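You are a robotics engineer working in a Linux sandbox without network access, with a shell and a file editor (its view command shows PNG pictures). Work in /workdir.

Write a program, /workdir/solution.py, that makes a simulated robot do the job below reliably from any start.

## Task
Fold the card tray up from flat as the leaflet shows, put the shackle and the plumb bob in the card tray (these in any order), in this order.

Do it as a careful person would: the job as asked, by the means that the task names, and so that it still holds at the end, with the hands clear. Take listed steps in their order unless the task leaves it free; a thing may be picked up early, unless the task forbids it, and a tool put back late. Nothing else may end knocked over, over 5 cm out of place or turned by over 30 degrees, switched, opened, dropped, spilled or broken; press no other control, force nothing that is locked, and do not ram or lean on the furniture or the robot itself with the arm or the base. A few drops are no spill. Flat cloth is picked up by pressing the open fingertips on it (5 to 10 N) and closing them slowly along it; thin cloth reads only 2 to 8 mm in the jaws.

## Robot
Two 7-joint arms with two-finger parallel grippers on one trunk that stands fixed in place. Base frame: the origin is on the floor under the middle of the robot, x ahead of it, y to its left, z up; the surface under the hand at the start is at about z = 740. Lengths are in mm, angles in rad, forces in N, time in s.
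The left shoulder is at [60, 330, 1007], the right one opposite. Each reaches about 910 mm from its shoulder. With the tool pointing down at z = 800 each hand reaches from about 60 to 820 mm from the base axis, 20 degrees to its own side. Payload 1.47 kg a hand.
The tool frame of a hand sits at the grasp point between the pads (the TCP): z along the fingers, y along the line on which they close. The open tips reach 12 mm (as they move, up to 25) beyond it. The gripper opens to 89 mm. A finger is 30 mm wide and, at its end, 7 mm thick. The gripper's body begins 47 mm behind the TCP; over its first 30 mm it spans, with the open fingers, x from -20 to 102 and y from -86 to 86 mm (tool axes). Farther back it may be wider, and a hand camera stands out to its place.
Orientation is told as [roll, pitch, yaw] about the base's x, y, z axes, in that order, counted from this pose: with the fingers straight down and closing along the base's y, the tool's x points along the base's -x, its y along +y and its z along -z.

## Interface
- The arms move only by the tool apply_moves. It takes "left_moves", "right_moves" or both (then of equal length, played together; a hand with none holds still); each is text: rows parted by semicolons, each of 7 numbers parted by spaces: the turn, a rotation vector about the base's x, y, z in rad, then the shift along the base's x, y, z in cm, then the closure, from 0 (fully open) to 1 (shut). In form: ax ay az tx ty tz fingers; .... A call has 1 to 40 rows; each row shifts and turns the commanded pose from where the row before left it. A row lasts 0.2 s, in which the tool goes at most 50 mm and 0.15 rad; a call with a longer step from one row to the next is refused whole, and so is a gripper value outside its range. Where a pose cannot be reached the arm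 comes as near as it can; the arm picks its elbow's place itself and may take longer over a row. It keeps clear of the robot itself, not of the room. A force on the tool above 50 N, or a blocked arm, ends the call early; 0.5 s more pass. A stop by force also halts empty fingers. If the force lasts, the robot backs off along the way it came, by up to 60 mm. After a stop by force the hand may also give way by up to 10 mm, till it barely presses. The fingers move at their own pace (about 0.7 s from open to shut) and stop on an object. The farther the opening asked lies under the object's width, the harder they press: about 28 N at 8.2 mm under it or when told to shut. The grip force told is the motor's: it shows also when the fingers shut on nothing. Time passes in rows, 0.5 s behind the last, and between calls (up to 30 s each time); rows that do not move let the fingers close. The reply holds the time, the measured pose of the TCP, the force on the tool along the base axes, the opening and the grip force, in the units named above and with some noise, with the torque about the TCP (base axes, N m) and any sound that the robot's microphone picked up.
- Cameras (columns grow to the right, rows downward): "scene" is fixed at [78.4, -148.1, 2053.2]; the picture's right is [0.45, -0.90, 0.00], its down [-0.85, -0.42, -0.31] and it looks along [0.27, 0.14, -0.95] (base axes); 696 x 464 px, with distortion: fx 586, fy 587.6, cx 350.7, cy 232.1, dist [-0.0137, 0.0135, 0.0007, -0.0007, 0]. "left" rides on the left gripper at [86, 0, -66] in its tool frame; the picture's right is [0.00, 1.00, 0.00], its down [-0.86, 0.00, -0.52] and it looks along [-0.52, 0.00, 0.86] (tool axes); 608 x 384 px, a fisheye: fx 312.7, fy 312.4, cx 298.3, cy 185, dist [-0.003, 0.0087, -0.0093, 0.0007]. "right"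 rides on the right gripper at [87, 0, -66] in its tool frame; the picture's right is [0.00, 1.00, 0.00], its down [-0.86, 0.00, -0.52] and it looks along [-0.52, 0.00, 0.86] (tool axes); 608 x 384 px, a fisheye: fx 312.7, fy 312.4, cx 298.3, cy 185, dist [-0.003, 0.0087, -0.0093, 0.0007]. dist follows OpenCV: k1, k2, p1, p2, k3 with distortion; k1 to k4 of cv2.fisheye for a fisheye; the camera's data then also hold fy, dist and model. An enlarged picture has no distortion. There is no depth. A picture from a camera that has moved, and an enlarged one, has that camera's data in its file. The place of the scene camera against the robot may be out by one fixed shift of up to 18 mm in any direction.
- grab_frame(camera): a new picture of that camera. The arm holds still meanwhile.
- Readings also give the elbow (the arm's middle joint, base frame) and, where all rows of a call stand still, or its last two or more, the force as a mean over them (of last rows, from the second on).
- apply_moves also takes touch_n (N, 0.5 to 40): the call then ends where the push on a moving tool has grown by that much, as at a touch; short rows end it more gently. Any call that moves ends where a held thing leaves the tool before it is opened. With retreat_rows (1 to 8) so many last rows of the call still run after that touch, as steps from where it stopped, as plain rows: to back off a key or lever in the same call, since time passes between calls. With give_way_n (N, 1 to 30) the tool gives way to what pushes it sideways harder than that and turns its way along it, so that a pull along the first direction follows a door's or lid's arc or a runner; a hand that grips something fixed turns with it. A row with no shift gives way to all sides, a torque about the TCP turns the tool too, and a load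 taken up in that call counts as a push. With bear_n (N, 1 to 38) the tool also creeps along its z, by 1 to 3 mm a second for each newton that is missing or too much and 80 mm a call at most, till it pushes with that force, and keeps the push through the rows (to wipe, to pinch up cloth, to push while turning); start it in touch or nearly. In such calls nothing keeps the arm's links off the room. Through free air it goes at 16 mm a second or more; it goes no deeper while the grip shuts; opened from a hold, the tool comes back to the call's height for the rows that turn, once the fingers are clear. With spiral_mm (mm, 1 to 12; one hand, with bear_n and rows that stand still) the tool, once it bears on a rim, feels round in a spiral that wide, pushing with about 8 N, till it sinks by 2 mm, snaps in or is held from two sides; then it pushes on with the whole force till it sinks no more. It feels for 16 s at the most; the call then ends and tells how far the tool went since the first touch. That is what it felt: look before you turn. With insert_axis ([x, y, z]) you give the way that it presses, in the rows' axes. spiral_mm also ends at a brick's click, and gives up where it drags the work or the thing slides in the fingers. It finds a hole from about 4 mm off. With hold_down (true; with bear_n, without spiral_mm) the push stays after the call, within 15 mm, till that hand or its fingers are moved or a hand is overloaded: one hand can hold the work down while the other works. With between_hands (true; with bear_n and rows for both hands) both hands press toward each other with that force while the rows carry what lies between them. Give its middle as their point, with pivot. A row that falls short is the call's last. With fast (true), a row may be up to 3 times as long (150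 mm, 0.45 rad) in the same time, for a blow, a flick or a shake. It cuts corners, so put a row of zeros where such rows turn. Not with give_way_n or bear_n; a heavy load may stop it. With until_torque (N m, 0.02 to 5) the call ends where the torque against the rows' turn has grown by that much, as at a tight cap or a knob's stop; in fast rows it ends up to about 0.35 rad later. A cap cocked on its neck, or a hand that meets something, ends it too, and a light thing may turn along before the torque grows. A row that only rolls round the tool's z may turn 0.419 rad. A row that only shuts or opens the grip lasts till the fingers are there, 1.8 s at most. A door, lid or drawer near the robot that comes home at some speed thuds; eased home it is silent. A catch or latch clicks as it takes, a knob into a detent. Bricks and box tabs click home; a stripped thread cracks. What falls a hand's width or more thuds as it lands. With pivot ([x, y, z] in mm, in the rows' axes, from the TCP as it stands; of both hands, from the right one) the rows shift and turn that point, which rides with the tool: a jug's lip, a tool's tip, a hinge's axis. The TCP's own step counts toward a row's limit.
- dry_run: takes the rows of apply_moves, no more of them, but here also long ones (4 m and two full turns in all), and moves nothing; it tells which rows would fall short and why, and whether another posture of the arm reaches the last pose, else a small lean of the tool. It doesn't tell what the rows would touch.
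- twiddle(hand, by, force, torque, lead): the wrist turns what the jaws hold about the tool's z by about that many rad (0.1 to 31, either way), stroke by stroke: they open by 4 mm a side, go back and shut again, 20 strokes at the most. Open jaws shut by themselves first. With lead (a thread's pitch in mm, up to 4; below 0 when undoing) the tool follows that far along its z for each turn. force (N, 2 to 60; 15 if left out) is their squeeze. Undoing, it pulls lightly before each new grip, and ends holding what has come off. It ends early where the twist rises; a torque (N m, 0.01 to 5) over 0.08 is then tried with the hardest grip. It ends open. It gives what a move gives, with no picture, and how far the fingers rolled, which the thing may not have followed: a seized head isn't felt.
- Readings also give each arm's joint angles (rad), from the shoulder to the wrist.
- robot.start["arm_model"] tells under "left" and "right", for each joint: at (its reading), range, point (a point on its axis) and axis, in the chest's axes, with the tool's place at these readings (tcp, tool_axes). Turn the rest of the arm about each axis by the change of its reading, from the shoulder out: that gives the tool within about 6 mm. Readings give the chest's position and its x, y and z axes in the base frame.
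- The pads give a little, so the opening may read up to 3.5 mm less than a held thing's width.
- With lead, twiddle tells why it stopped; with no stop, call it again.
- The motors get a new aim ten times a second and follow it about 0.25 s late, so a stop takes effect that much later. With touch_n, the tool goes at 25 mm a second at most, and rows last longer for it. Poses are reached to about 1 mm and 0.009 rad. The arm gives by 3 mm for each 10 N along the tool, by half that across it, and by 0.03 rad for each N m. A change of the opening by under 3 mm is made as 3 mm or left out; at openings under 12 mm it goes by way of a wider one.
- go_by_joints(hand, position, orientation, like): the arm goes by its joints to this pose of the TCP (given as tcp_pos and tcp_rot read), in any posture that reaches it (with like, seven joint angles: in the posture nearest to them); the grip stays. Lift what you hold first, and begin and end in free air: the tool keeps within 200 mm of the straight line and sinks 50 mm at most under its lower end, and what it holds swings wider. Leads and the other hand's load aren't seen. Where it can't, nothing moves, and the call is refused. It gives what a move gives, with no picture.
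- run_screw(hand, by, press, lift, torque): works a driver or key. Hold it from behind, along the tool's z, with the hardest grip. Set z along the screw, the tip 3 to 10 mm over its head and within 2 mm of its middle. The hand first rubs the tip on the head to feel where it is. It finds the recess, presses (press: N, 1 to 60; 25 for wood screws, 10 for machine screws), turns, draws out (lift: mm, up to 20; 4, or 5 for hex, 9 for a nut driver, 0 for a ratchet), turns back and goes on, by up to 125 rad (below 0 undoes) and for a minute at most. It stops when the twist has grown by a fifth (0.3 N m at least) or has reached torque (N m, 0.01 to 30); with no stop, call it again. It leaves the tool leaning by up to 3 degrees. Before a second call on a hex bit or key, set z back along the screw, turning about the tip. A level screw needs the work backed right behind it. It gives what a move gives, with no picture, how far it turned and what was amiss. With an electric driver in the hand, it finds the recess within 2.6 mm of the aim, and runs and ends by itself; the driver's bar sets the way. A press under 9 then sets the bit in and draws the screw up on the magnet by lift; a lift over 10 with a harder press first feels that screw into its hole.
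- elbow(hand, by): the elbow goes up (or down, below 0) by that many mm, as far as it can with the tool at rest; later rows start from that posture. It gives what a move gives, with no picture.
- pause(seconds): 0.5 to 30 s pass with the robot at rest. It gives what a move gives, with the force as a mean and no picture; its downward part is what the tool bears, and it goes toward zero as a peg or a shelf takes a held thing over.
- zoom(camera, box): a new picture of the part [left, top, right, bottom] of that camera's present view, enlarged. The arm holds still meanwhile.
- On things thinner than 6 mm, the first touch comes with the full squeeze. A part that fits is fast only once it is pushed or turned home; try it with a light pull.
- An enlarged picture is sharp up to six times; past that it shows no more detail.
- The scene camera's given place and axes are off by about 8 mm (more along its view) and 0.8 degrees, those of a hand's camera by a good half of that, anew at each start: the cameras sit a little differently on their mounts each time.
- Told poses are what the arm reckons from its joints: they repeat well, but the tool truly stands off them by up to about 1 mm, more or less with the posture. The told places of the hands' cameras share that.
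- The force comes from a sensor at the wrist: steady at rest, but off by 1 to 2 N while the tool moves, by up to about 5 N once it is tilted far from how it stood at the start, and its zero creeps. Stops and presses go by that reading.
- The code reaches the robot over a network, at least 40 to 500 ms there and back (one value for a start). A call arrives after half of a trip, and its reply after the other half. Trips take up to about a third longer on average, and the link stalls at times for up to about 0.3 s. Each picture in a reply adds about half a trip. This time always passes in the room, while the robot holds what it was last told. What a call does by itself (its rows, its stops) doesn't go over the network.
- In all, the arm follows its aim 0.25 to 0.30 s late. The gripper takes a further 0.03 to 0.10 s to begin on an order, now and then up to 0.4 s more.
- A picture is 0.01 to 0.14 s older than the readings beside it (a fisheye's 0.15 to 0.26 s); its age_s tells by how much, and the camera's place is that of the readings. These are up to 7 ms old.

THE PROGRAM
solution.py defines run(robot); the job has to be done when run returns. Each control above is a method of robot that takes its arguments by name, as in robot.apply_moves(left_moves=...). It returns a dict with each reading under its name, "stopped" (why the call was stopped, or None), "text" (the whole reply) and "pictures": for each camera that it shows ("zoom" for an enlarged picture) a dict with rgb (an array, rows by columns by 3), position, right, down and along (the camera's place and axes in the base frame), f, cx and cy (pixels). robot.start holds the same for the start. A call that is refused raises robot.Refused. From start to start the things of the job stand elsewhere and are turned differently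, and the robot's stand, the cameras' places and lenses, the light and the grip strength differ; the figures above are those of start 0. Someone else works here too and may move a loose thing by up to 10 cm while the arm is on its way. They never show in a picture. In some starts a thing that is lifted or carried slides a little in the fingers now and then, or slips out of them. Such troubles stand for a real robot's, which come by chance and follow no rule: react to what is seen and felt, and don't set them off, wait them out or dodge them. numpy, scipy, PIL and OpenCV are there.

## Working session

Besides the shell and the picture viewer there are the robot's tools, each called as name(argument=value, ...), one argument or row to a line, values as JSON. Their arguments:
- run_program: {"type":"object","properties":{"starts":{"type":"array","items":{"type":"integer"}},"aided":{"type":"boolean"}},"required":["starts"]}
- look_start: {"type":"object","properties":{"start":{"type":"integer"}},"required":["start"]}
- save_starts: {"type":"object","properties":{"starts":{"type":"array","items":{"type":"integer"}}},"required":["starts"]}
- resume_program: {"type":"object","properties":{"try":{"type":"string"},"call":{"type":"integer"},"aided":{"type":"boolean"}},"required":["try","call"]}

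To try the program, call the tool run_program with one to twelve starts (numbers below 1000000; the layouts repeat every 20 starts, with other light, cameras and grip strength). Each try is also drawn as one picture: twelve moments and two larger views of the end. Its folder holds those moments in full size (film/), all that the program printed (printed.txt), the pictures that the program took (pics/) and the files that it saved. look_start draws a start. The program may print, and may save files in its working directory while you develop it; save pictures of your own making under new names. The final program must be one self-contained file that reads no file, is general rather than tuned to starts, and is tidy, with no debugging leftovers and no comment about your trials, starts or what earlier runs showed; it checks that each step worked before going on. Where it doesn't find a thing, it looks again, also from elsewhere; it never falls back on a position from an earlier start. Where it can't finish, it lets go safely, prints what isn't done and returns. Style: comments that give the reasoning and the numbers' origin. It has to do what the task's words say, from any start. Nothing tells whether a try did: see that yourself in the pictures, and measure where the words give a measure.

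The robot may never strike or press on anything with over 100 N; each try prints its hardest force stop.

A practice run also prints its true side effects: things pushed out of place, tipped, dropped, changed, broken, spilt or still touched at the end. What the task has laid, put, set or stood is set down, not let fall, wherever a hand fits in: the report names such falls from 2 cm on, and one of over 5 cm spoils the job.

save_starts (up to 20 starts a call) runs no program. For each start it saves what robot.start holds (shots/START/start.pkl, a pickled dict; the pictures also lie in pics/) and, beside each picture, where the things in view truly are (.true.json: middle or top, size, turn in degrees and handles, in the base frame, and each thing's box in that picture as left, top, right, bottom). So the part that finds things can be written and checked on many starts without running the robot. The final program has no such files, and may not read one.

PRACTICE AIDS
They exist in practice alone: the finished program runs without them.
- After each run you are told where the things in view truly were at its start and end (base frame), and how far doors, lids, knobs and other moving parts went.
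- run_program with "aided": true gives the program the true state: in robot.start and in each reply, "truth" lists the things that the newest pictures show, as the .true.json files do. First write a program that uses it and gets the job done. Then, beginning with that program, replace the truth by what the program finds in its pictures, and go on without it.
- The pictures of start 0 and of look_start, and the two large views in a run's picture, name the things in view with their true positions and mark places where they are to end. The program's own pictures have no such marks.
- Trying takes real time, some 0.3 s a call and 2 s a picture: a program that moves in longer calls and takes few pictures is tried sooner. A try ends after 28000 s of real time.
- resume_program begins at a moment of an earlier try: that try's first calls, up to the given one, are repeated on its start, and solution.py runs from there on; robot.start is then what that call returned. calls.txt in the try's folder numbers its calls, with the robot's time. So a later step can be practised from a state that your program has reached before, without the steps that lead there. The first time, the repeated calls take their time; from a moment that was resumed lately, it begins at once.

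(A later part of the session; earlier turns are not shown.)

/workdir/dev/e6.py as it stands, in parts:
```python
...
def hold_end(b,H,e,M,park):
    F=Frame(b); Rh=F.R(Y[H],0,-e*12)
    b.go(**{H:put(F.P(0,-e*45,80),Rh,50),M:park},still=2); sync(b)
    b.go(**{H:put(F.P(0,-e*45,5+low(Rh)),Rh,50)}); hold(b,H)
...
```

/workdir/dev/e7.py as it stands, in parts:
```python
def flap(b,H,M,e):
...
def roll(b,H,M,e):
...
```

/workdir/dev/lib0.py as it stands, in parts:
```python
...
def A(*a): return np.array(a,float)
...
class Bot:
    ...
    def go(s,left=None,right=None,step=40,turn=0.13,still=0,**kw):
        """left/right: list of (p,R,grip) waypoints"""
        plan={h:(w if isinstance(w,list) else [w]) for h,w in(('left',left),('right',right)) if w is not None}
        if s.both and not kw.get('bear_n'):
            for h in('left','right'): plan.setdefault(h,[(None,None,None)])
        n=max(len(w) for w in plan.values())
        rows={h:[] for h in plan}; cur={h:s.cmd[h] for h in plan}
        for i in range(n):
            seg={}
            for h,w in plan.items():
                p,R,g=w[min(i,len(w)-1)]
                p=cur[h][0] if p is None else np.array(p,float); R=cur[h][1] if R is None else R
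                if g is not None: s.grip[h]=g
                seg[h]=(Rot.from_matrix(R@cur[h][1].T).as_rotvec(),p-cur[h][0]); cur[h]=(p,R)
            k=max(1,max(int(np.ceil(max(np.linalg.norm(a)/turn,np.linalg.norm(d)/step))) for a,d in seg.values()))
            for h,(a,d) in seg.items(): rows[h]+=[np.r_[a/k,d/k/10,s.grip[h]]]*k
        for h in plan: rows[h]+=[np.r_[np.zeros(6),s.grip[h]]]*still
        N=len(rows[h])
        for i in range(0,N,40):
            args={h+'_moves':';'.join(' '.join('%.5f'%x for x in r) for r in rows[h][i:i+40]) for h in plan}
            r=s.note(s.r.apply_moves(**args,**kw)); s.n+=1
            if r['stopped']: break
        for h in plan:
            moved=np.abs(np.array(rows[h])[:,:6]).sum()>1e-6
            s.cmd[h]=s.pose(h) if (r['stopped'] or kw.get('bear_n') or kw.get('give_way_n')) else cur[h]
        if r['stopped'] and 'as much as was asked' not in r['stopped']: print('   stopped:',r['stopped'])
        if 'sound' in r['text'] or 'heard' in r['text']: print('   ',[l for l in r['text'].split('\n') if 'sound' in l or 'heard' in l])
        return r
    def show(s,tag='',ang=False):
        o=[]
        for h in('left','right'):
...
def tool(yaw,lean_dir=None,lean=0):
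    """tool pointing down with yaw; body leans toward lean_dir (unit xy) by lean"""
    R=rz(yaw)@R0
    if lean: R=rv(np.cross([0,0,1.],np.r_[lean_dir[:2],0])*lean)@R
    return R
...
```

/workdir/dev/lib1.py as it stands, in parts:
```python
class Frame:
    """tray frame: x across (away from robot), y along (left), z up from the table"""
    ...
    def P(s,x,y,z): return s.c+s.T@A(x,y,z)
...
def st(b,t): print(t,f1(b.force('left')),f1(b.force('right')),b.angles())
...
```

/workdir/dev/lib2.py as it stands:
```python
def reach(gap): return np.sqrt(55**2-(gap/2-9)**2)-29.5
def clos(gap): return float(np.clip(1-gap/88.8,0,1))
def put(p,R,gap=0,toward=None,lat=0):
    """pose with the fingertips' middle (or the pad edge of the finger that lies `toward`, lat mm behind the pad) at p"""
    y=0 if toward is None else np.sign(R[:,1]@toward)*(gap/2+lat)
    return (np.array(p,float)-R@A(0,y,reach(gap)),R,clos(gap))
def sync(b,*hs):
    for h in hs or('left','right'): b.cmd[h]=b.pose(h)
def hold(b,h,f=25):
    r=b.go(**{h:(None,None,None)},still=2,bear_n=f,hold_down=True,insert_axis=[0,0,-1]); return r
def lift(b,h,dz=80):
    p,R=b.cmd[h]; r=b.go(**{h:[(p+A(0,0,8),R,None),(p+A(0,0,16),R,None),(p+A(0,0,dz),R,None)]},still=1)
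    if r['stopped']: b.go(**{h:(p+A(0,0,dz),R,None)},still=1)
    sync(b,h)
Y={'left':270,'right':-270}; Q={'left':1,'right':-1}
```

```bash
cd /workdir; head -27 runs/023_start4/printed.txt | cut -c1-140;  ./mont b 4 0.6 runs/023_start4/pics/*zoom.png runs/023_start4/film/0[567]*.png
```

```text
tilt (13.3,2.0,2.7) (-4.0,-8.0,24.3) @370,154,754 94/13 F8 B13 L:0,0;2,0,0 R:0,0;2,0,0
tilt (2.0,0.4,0.7) (-5.8,-9.2,26.9) @339,152,795 94/64 F7 B62 L:0,-1;3,0,0 R:0,-2;3,0,0
 J [ 0.4  0.  -0.   2.2  0.2  1.4  2. ] [ 1.   0.5  0.2  2.1 -0.7  0.6  0.1] elb [ 149. -177. 1246.]
free (0.0,-0.4,0.5) (-0.4,0.0,0.3) @370,149,741 94/0 F1 B21 L:0,0;1,0,0 R:0,0;1,0,0
tilt (-5.9,2.9,25.1) (-2.4,-1.0,-0.7) @375,149,761 94/20 F19 B44 L:0,0;1,0,0 R:0,0;1,0,0
tilt (-5.2,2.8,24.5) (-3.0,-1.3,1.7) @395,150,787 94/53 F52 B50 L:0,0;1,0,0 R:0,0;1,0,0
 J [ 0.4  0.4 -0.   2.1  0.2  0.9  1.9] [ 0.8  0.3  0.3  1.9 -0.5  0.8 -0.2] elb [ 145. -217. 1269.]
free (-0.1,-0.1,0.6) (-0.2,0.1,-0.2) @369,149,741 94/0 F17 B22 L:0,0;1,0,0 R:0,0;1,0,0
 J [ 0.2  0.5 -0.   2.   0.5  1.1  1.4] [ 1.   0.5  0.1  2.  -0.9  0.5  0.2] elb [ 161. -171. 1237.]
fold (7.3,1.1,10.9) (-4.4,-8.5,24.3) @370,151,741 94/0 F81 B22 L:0,0;1,0,0 R:0,0;1,0,0
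fold (6.0,0.7,9.5) (-4.4,-8.2,24.3) @370,151,741 94/0 F138 B22 L:-6,0;0,0,0 R:-6,0;0,0,0
bear (3.4,6.7,17.6) (-4.2,-8.2,24.1) @370,151,741 94/0 F160 B22 L:-75,0;0,0,0 R:-75,0;0,0,0
bear (4.0,8.3,18.0) (-4.3,-8.2,24.2) @370,151,741 94/0 F160 B22 L:-76,0;0,0,0 R:-76,0;0,0,0
rel (0.7,-0.6,0.5) (-0.1,0.2,-0.1) @369,151,741 94/0 F96 B22 L:-44,0;0,0,0 R:-44,0;0,0,0
 J [0.3 0.1 0.  2.6 0.8 0.6 1.3] [ 1.1  0.4  0.2  2.2 -1.   0.7  0.5] elb [ 125. -178. 1254.]
fold (-2.8,3.3,24.2) (-7.0,-2.0,7.3) @373,151,741 94/0 F96 B76 L:-44,0;0,0,0 R:-44,0;0,0,0
fold (-1.9,2.8,23.8) (-1.8,0.5,4.2) @374,151,741 94/0 F96 B134 L:-44,0;0,0,0 R:-44,0;0,0,0
bear (-2.2,2.5,25.6) (-6.1,-6.0,17.1) @374,151,741 94/0 F96 B160 L:-44,-77;0,0,0 R:-44,-77;0,0,0
bear (-1.9,2.5,25.5) (-6.6,-6.6,18.8) @374,151,741 94/0 F96 B160 L:-44,-78;0,0,0 R:-44,-78;0,0,0
rel (0.6,-0.5,0.1) (-0.4,0.3,-0.5) @373,151,741 94/0 F96 B96 L:-44,-44;0,0,0 R:-44,-44;0,0,0
calls 43
 J [ 0.  -0.   0.1  2.5  0.   0.7  1.8] [0.7 0.5 0.2 2.1 0.1 0.4 2.3] elb [ 192. -210. 1245.]
ear top (-0.5,0.4,0.3) (-4.8,-7.7,24.4) @370,150,741 96/0 F84 B96 L:-44,-44;1,0,0 R:165,-44;0,1,0
ear rel (-0.1,-0.2,0.0) (-4.7,-7.5,24.1) @370,150,741 96/0 F84 B96 L:-44,-44;1,0,0 R:85,-44;0,1,0
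ear top (-0.2,0.0,0.1) (0.9,-7.2,23.9) @398,139,741 81/0 F84 B89 L:-44,-44;1,0,0 R:85,5;0,1,0
ear rel (-0.1,0.0,0.4) (1.5,-6.1,23.9) @399,140,741 80/0 F84 B87 L:-44,-44;1,0,0 R:85,5;0,1,0
   stopped: stopped in row 4 (right hand): the held thing left the tool; the commanded pose is now the measured one
```

View /workdir/v/b.png

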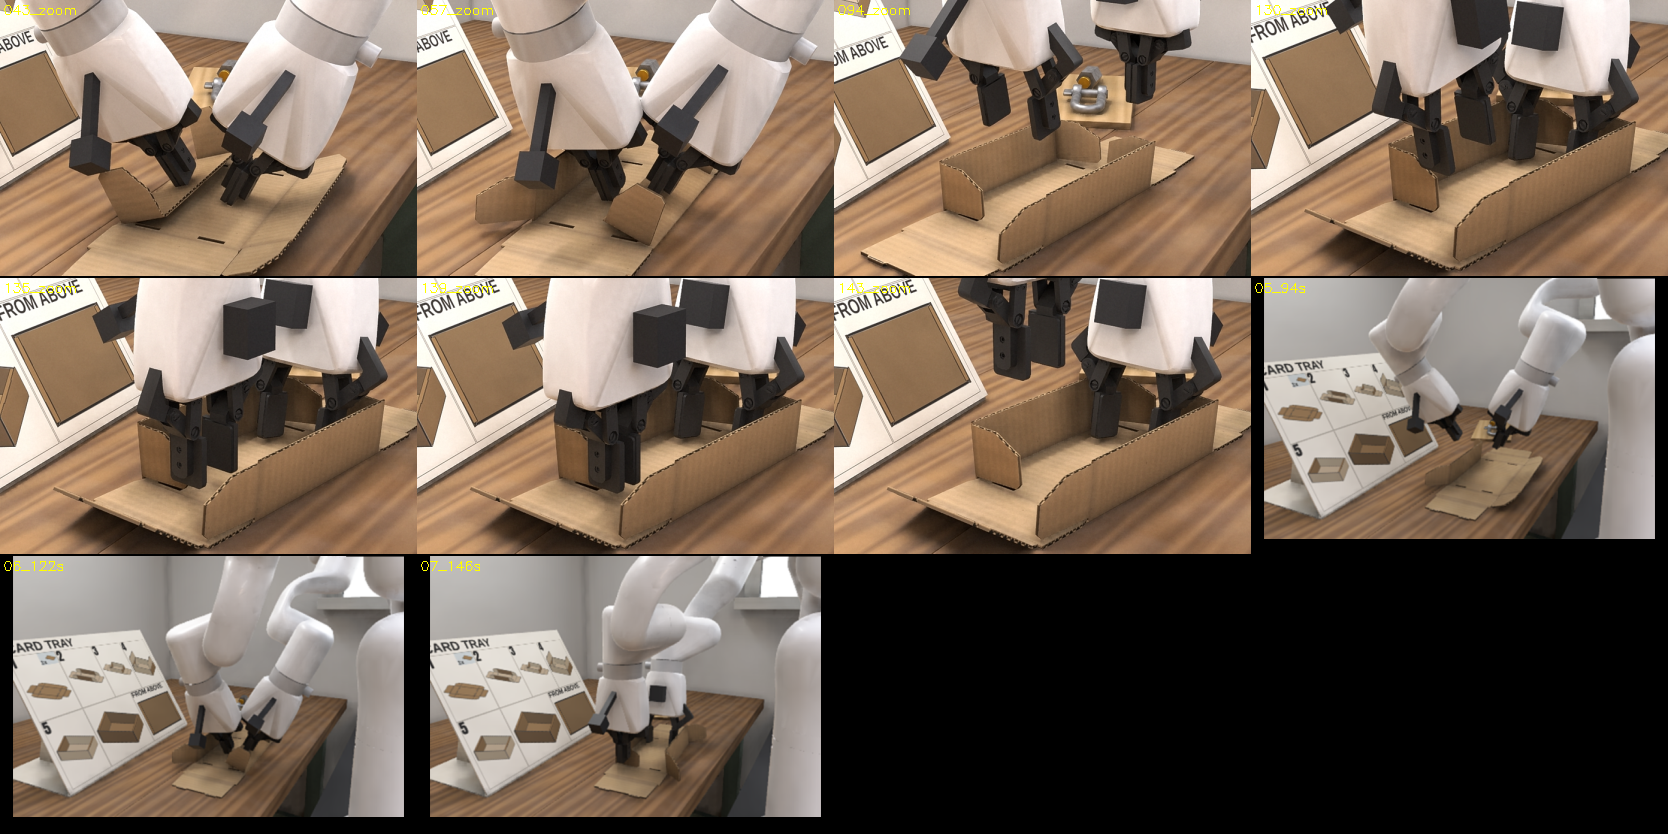

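```bash
cd /workdir; grep -h -E "short|reach" runs/023_start4/log.txt | cut -c1-250; python3 - <<'E'
s=open('dev/lib0.py').read()
s=s.replace("        if 'sound' in r['text']","        for l in r['text'].split('\\n'):\n            if 'out of reach' in l: print('   ',l[:5],l[l.find('can:')+4:][:150])\n        if 'sound' in r['text']")
s=s.replace("if r['stopped'] and 'as much as was asked' not in r['stopped']","if r['stopped'] and 'as much as was asked' not in r['stopped'] and 'held thing' not in r['stopped']")
open('dev/lib0.py','w').write(s)
E
cat > dev/e8.py <<'E'
def ears(b,H,M,e,top=165):
    F=Frame(b); yaw=180*Q[M]
    hold_end(b,H,e,M,put(F.P(90,e*120,80),F.R(yaw,0,e*23)))
    for s in(1,-1):
        F=Frame(b)
        def way(a,z=12):
            c,n=np.cos(a*D),np.sin(a*D); w=1.5+7*abs(n)+15*abs(c)
            return put(F.P(s*(56.5-31*n+w*c),e*(85+31*c+w*n),z),F.R(yaw,s*7*c,e*23))
        R=F.R(yaw,s*7,e*23)
        b.go(**{M:[put(F.P(s*118,e*116,80),R),put(F.P(s*118,e*116,12),R)]},step=25)
        b.go(**{M:[way(a) for a in range(0,46,15)]},step=10); st(b,'ear 45')
        b.go(**{M:[way(a) for a in range(60,top+1,15)]},step=10,still=10); st(b,'ear top')
        b.go(**{M:[way(a) for a in (150,135,120,105,90)]+[way(80),way(80,80)]},step=15); st(b,'ear rel')
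    lift(b,H)
E
cat > dev/r.py <<'E'
def run(robot):
    b=Bot(robot); b.both=False
    b.go(right=[(A(370,-20,880),tool(-a*D),1) for a in(90,180,270)],left=(A(370,250,880),tool(200*D),1))
    ears(b,'right','left',1)
    b.go(right=(A(370,-20,880),tool(-200*D),1),left=(A(370,250,880),tool(270*D),1))
    ears(b,'left','right',-1)
    b.go(right=(A(370,-20,880),tool(-270*D),1),left=(A(370,250,880),tool(200*D),1))
    flap(b,'right','left',1)
    roll(b,'right','left',1)
E
./mk dev/lib0.py dev/lib1.py dev/lib2.py dev/e6.py dev/e7.py dev/e8.py dev/r.py; sed -n 40,46p runs/023_start4/calls.txt | tr '\n' ';'
```

```text
right hand out of reach, approached as far as the arm can: row 11 (row 11: the arm would meet the other arm; short by 10.0 mm and 0.0 rad)
40 122.1 s apply_moves;41 122.4 s zoom;42 126.0 s apply_moves;43 127.9 s apply_moves;44 134.9 s apply_moves;45 137.0 s apply_moves;46 138.3 s apply_moves;
```

resume_program(
  try="023_start4",
  call=43,
  aided=true,
)

```text
start 4: the program ran to its end; ended at 281 s after 74 calls; force stops 0; side effects: card tray is still touched; picture: runs/024_start4/film.png
truly, at the start (base frame, mm): card tray middle [434.0, 123.0, 741.0], turned 94.0 degrees; shackle middle [490.0, -125.0, 759.0], turned 21.0 degrees; card tray inside top [430.0, 123.0, 743.0], turned 94.0 degrees; plumb bob middle [529.0, -227.0, 761.0], turned 101.0 degrees; goods board middle [509.0, -175.0, 744.0], turned 21.0 degrees; card tray left inner wall middle [446.0, -43.0, 741.0], turned to -0.0 degrees (shut 90.0, open 0.0); card tray right outer wall middle [426.0, 236.0, 741.0], turned to 0.0 degrees (shut 90.0, open 0.0); card tray right wall top middle [424.0, 263.0, 741.0], turned to -0.0 degrees (shut 90.0, open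 0.0); card tray right back ear middle [347.0, 227.0, 741.0], turned to -0.0 degrees (shut 90.0, open 0.0); card tray right inner wall middle [422.0, 290.0, 741.0], turned to -0.0 degrees (shut 90.0, open 0.0); card tray left wall top middle [444.0, -16.0, 741.0], turned to -0.0 degrees (shut 90.0, open 0.0); card tray right front ear middle [505.0, 238.0, 741.0], turned to -0.0 degrees (shut 90.0, open 0.0); card tray back wall middle [354.0, 118.0, 741.0], turned to -0.0 degrees (shut 90.0, open 0.0); leaflet middle [653.0, 266.0, 873.0], turned -85.0 degrees; card tray front wall middle [514.0, 129.0, 741.0], turned to -0.0 degrees (shut 90.0, open 0.0); card tray left outer wall middle [442.0, 11.0, 741.0], turned to 0.0 degrees (shut 90.0, open 0.0)
truly, at the end (base frame, mm): card tray middle [376.0, 155.0, 741.0], turned 94.0 degrees; shackle middle [490.0, -125.0, 759.0], turned 21.0 degrees; card tray inside top [372.0, 155.0, 743.0], turned 94.0 degrees; plumb bob middle [529.0, -227.0, 761.0], turned 101.0 degrees; card tray left front ear middle [415.0, 72.0, 765.0], turned to 89.1 degrees (shut 90.0, open 0.0); card tray left back ear middle [348.0, 69.0, 767.0], turned to 92.6 degrees (shut 90.0, open 0.0); card tray left outer wall middle [385.0, 43.0, 742.0], turned to 0.0 degrees (shut 90.0, open 0.0); card tray right inner wall middle [368.0, 253.0, 796.0], turned to 76.7 degrees (shut 90.0, open 0.0); card tray front wall middle [433.0, 159.0, 766.0], turned to 88.9 degrees (shut 90.0, open 0.0); card tray back wall middle [317.0, 150.0, 765.0], turned to 83.0 degrees (shut 90.0, open 0.0); card tray right wall top middle [367.0, 273.0, 783.0], turned to 25.7 degrees (shut 90.0, open 0.0); card tray left wall top middle [387.0, 15.0, 742.0], turned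 to 0.1 degrees (shut 90.0, open 0.0); card tray right front ear middle [402.0, 243.0, 765.0], turned to 88.6 degrees (shut 90.0, open 0.0); card tray right outer wall middle [368.0, 258.0, 761.0], turned to 52.2 degrees (shut 90.0, open 0.0); card tray left inner wall middle [389.0, -11.0, 742.0], turned to 0.0 degrees (shut 90.0, open 0.0); card tray right back ear middle [292.0, 251.0, 762.0], turned to -44.7 degrees (shut 90.0, open 0.0)
truly, parts that move: card tray left inner wall turns from 90 (shut) to 0 (open) degrees: -0 at the start, -0 to -0 on the way, 0 at the end; card tray right outer wall turns from 90 (shut) to 0 (open) degrees: 0 at the start, -0.1 to 90.7 on the way, 52.2 at the end; card tray right wall top turns from 90 (shut) to 0 (open) degrees: -0 at the start, -0 to 55.4 on the way, 25.7 at the end; card tray right back ear turns from 90 (shut) to 0 (open) degrees: -0 at the start, -77.9 to 0.1 on the way, -44.7 at the end; card tray right inner wall turns from 90 (shut) to 0 (open) degrees: -0 at the start, -0 to 134.9 on the way, 76.7 at the end; card tray left wall top turns from 90 (shut) to 0 (open) degrees: -0 at the start, -0 to 0.1 on the way, 0.1 at the end; card tray right front ear turns from 90 (shut) to 0 (open) degrees: -0 at the start, -76.3 to 161.4 on the way, 88.6 at the end; card tray back wall turns from 90 (shut) to 0 (open) degrees: -0 at the start, -0 to 160.3 on the way, 83 at the end
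 rel (0.6,-0.2,-0.5) (-4.6,-8.0,25.2) @373,152,741 94/0 F89 B96 L:-44,-44;0,0,0 R:90,-44;0,0,0
    left   row 7 (row 7: joint 2, 4 at its end (1 is at the shoulder); short by 9.0 mm and 0.017 rad)
ear 45 (0.3,-0.1,-0.5) (-4.6,-7.7,25.2) @373,152,741 94/0 F89 B96 L:-44,-44;0,0,0 R:90,-44;0,0,0
ear top (0.4,-0.6,0.0) (-4.4,-7.3,24.8) @373,152,741 94/0 F89 B96 L:-44,-44;0,0,0 R:90,-44;0,0,0
ear rel (0.4,-0.3,-0.2) (-4.1,-7.1,24.7) @373,152,741 94/0 F89 B96 L:-44,-44;0,0,0 R:90,-44;0,0,0
ear 45 (-4.3,3.8,26.2) (0.6,0.2,-0.6) @373,152,741 94/0 F89 B96 L:44,-44;0,0,0 R:90,-44;0,0,0
ear top (-4.2,3.4,26.1) (-0.5,-0.1,-0.7) @373,152,741 94/0 F89 B96 L:160,-44;0,0,0 R:90,-44;0,0,0
ear rel (-4.4,3.7,26.1) (-0.3,0.0,-0.2) @373,152,741 94/0 F88 B96 L:89,-44;0,0,0 R:90,-44;0,0,0
ear 45 (-3.9,2.9,25.5) (-1.3,0.3,-0.5) @374,152,741 95/0 F88 B94 L:89,37;0,0,0 R:90,-44;0,0,0
ear top (-3.8,3.1,25.3) (0.1,0.5,-0.1) @374,152,741 95/0 F88 B88 L:89,167;0,0,0 R:90,-44;0,0,0
ear rel (-3.6,3.3,25.4) (-0.2,0.6,-1.3) @374,152,741 95/0 F88 B88 L:89,93;0,0,0 R:90,-44;0,0,0
 J [ 1.2 -1.3 -1.3  2.7 -1.1  1.3  0.8] [0.7 0.5 0.2 2.1 0.1 0.4 2.3] elb [ 194. -210. 1244.]
set (0.5,0.0,-0.2) (-4.8,-7.5,24.8) @375,153,741 94/0 F88 B88 L:89,93;0,0,0 R:90,-44;0,1,24
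over (1.2,1.3,2.4) (-4.9,-6.8,24.7) @375,153,741 94/0 F88 B85 L:89,93;0,0,0 R:90,-67;90,20,70
rel (0.4,-0.2,0.0) (-4.8,-6.7,24.7) @375,153,741 94/0 F88 B83 L:89,93;0,0,0 R:90,-45;48,7,33
calls 53
roll 47 (-0.3,0.7,2.2) (-4.7,-6.2,24.4) @375,153,741 94/0 F88 B83 L:89,93;0,0,0 R:90,-54;89,20,74
down 38 gap 39.6 0N (0.8,0.3,2.3) (-4.8,-6.2,24.4) @375,153,741 94/0 F88 B83 L:89,93;0,0,0 R:90,-55;88,20,92
down 28 gap 34.0 0N (-0.7,0.3,2.3) (-4.7,-6.1,24.4) @375,153,741 94/0 F88 B83 L:89,93;0,0,0 R:90,-55;87,18,115
down 18 gap 27.6 2N (1.1,-0.1,0.5) (-4.7,-6.2,24.4) @375,153,742 94/0 F88 B83 L:89,93;0,0,0 R:89,-57;89,18,131
down 14 gap 21.2 3N (1.3,-0.7,0.5) (-4.7,-5.8,24.2) @375,154,741 94/0 F89 B83 L:89,93;0,0,0 R:90,-63;90,24,135
down 14 gap 17.6 11N (1.4,-3.4,1.1) (-4.4,-4.5,23.5) @376,155,741 94/0 F89 B84 L:89,93;0,0,0 R:90,-65;91,32,133
down 14 gap 13.2 9N (1.5,-2.0,1.1) (-5.2,-4.8,25.0) @376,155,741 94/0 F89 B84 L:89,93;0,0,0 R:90,-65;91,44,128
shut gap 9.2 (0.8,0.5,0.7) (-5.1,-4.8,25.0) @376,155,741 94/0 F89 B84 L:89,93;0,0,0 R:90,-65;91,55,124
open (-0.1,-0.7,1.3) (-5.1,-4.7,24.9) @376,155,741 94/0 F89 B83 L:89,93;0,0,0 R:89,-59;89,41,119
up (-0.1,-0.2,0.6) (-4.8,-4.3,24.5) @376,155,741 94/0 F89 B83 L:89,93;0,0,0 R:89,-45;52,26,77
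```

```bash
cd /workdir; ls; ls dev runs; cat mk; cat dev/lib0.py dev/lib1.py dev/lib2.py
```

```text
__pycache__
dev
mk
mont
pics
runs
shots
solution.py
start0
v
dev:
cam.py
e1.py
e2.py
e3.py
e4.py
e5.py
e6.py
e7.py
e8.py
kin.py
lib0.py
lib1.py
lib2.py
r.py
t1.py
t2.py
t3.py
truth.py

runs:
002_start4
003_start4
004_start4
005_start4
006_start4
007_start4
008_start4
009_start4
010_start4
011_start4
012_start4
013_start4
014_start4
015_start4
016_start4
017_start4
018_start4
019_start4
020_start4
021_start4
022_start4
023_start4
024_start4
#!/bin/bash
cd /workdir; cat "$@" > solution.py; python3 -m py_compile solution.py
import numpy as np, cv2, time
from scipy.spatial.transform import Rotation as Rot
R0=np.diag([-1.,1.,-1.])
D=np.pi/180
np.set_printoptions(precision=1,suppress=True,linewidth=200)
def rz(a): return Rot.from_rotvec([0,0,a]).as_matrix()
def rv(v): return Rot.from_rotvec(v).as_matrix()
def A(*a): return np.array(a,float)
def f1(v): return '('+','.join('%.1f'%x for x in v)+')'
class Bot:
    def __init__(s,robot):
        s.both=True; s.r=robot; s.last=robot.start; s.truth={}; s.n=0
        s.note(robot.start)
        s.cmd={h:s.pose(h) for h in('left','right')}
        s.grip={h:(0. if s.last[h+'_finger_gap']>85 else 1. if s.last[h+'_finger_gap']<3 else 1-s.last[h+'_finger_gap']/88.8) for h in('left','right')}
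    def note(s,r):
        open('log.txt','a').write('=== %d\n'%s.n+r.get('text','')+'\n')
        if 'left_tcp_pos' in r: s.last=r
        for t in r.get('truth') or []: s.truth[t['name']]=t
        return r
    def pose(s,h):
        return np.array(s.last[h+'_tcp_pos'],float), Rot.from_euler('xyz',s.last[h+'_tcp_rot']).as_matrix()@R0
    def force(s,h): return np.array(s.last.get(h+'_mean force',s.last[h+'_force']))
    def go(s,left=None,right=None,step=40,turn=0.13,still=0,**kw):
        """left/right: list of (p,R,grip) waypoints"""
        plan={h:(w if isinstance(w,list) else [w]) for h,w in(('left',left),('right',right)) if w is not None}
        if s.both and not kw.get('bear_n'):
            for h in('left','right'): plan.setdefault(h,[(None,None,None)])
        n=max(len(w) for w in plan.values())
        rows={h:[] for h in plan}; cur={h:s.cmd[h] for h in plan}
        for i in range(n):
            seg={}
            for h,w in plan.items():
                p,R,g=w[min(i,len(w)-1)]
                p=cur[h][0] if p is None else np.array(p,float); R=cur[h][1] if R is None else R
                if g is not None: s.grip[h]=g
                seg[h]=(Rot.from_matrix(R@cur[h][1].T).as_rotvec(),p-cur[h][0]); cur[h]=(p,R)
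            k=max(1,max(int(np.ceil(max(np.linalg.norm(a)/turn,np.linalg.norm(d)/step))) for a,d in seg.values()))
            for h,(a,d) in seg.items(): rows[h]+=[np.r_[a/k,d/k/10,s.grip[h]]]*k
        for h in plan: rows[h]+=[np.r_[np.zeros(6),s.grip[h]]]*still
        N=len(rows[h])
        for i in range(0,N,40):
            args={h+'_moves':';'.join(' '.join('%.5f'%x for x in r) for r in rows[h][i:i+40]) for h in plan}
            r=s.note(s.r.apply_moves(**args,**kw)); s.n+=1
            if r['stopped']: break
        for h in plan:
            moved=np.abs(np.array(rows[h])[:,:6]).sum()>1e-6
            s.cmd[h]=s.pose(h) if (r['stopped'] or kw.get('bear_n') or kw.get('give_way_n')) else cur[h]
        if r['stopped'] and 'as much as was asked' not in r['stopped'] and 'held thing' not in r['stopped']: print('   stopped:',r['stopped'])
        for l in r['text'].split('\n'):
            if 'out of reach' in l: print('   ',l[:5],l[l.find('can:')+4:][:150])
        if 'sound' in r['text'] or 'heard' in r['text']: print('   ',[l for l in r['text'].split('\n') if 'sound' in l or 'heard' in l])
        return r
    def show(s,tag='',ang=False):
        o=[]
        for h in('left','right'):
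            p,R=s.pose(h); o.append('%s e%s F%s'%(h[0],f1(p-s.cmd[h][0]),f1(s.force(h))))
        print(tag,' '.join(o),s.angles() if ang else '')
    def angles(s):
        T=s.truth; g=lambda n:'%d'%round(T['card tray '+n]['now']) if 'card tray '+n in T else '?'
        c=T['card tray']
        return '@%d,%d,%d %d/%d F%s B%s'%(*c['centre'],c['yaw'],c['tilt'],g('front wall'),g('back wall'))+''.join(' %s:%s,%s;%s,%s,%s'%(e[0].upper(),g(e+' front ear'),g(e+' back ear'),g(e+' outer wall'),g(e+' wall top'),g(e+' inner wall')) for e in('left','right'))
    def pic(s,c='scene'):
        s.n+=1; return s.note(s.r.grab_frame(camera=c))['pictures'][c]
    def zoom(s,box,c='scene'):
        s.n+=1; return s.note(s.r.zoom(camera=c,box=[int(b) for b in box]))['pictures']['zoom']
    def pause(s,t=0.5):
        s.n+=1; return s.note(s.r.pause(seconds=t))
    def tray(s):
        c=s.truth['card tray']; return A(c['centre'][0],c['centre'][1],740.), rz(c['yaw']*D)
def tool(yaw,lean_dir=None,lean=0):
    """tool pointing down with yaw; body leans toward lean_dir (unit xy) by lean"""
    R=rz(yaw)@R0
    if lean: R=rv(np.cross([0,0,1.],np.r_[lean_dir[:2],0])*lean)@R
    return R
TIP=24.8
def at(p,R,off=(0,0,0),g=1.):
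    """TCP pose so that the point off (tool axes, from the shut tip's middle) lies at p"""
    return (np.array(p,float)-R@(A(*off)+A(0,0,TIP)),R,g)
class Frame:
    """tray frame: x across (away from robot), y along (left), z up from the table"""
    def __init__(s,b):
        t=b.truth['card tray']; s.c=A(t['centre'][0],t['centre'][1],740.)
        s.yaw=((t['yaw'])%180-90)*D; s.T=rz(s.yaw)
        s.flip=abs((t['yaw']-90+180)%360-180)>90
    def P(s,x,y,z): return s.c+s.T@A(x,y,z)
    def R(s,yaw,lx=0,ly=0):
        l=np.hypot(lx,ly)
        return tool(s.yaw+yaw*D,s.T@A(lx,ly,0)/max(l,1e-9),l*D)
    def at(s,x,y,z,R,O=(0,0,0),g=1.): return at(s.P(x,y,z),R,O,g)
    def tip(s,b,h,O=(0,0,0)):
        p,R=b.cmd[h]; return s.T.T@(p+R@(A(*O)+A(0,0,TIP))-s.c)
def low(R):
    """height of the shut tip's middle over its lowest point"""
    return 12*abs(R[2,0])+6*abs(R[2,1])+1.0*(1-abs(R[2,2]))
def pad(R,d,gap=88.8):
    """offset of the bottom edge of the pad that lies toward d"""
    return (0,np.sign(R[:,1]@d)*gap/2,{88.8:-12.2,44:-1.1}[gap])
def st(b,t): print(t,f1(b.force('left')),f1(b.force('right')),b.angles())
def proj(pic,P):
    d=P-pic['position']; return A(pic['f']*d@pic['right']/(d@pic['along'])+pic['cx'],pic['f']*d@pic['down']/(d@pic['along'])+pic['cy'])
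SCENE={}
def shot(b,P,w=260):
    if not SCENE: SCENE.update(b.r.start['pictures'].get('scene') or b.pic())
    u,v=proj(SCENE,P); k=w*SCENE['f']/np.linalg.norm(P-SCENE['position'])/2
    return b.zoom([max(0,u-k),max(0,v-k*.66),min(696,u+k),min(464,v+k*.66)])
def reach(gap): return np.sqrt(55**2-(gap/2-9)**2)-29.5
def clos(gap): return float(np.clip(1-gap/88.8,0,1))
def put(p,R,gap=0,toward=None,lat=0):
    """pose with the fingertips' middle (or the pad edge of the finger that lies `toward`, lat mm behind the pad) at p"""
    y=0 if toward is None else np.sign(R[:,1]@toward)*(gap/2+lat)
    return (np.array(p,float)-R@A(0,y,reach(gap)),R,clos(gap))
def sync(b,*hs):
    for h in hs or('left','right'): b.cmd[h]=b.pose(h)
def hold(b,h,f=25):
    r=b.go(**{h:(None,None,None)},still=2,bear_n=f,hold_down=True,insert_axis=[0,0,-1]); return r
def lift(b,h,dz=80):
    p,R=b.cmd[h]; r=b.go(**{h:[(p+A(0,0,8),R,None),(p+A(0,0,16),R,None),(p+A(0,0,dz),R,None)]},still=1)
    if r['stopped']: b.go(**{h:(p+A(0,0,dz),R,None)},still=1)
    sync(b,h)
Y={'left':270,'right':-270}; Q={'left':1,'right':-1}
```

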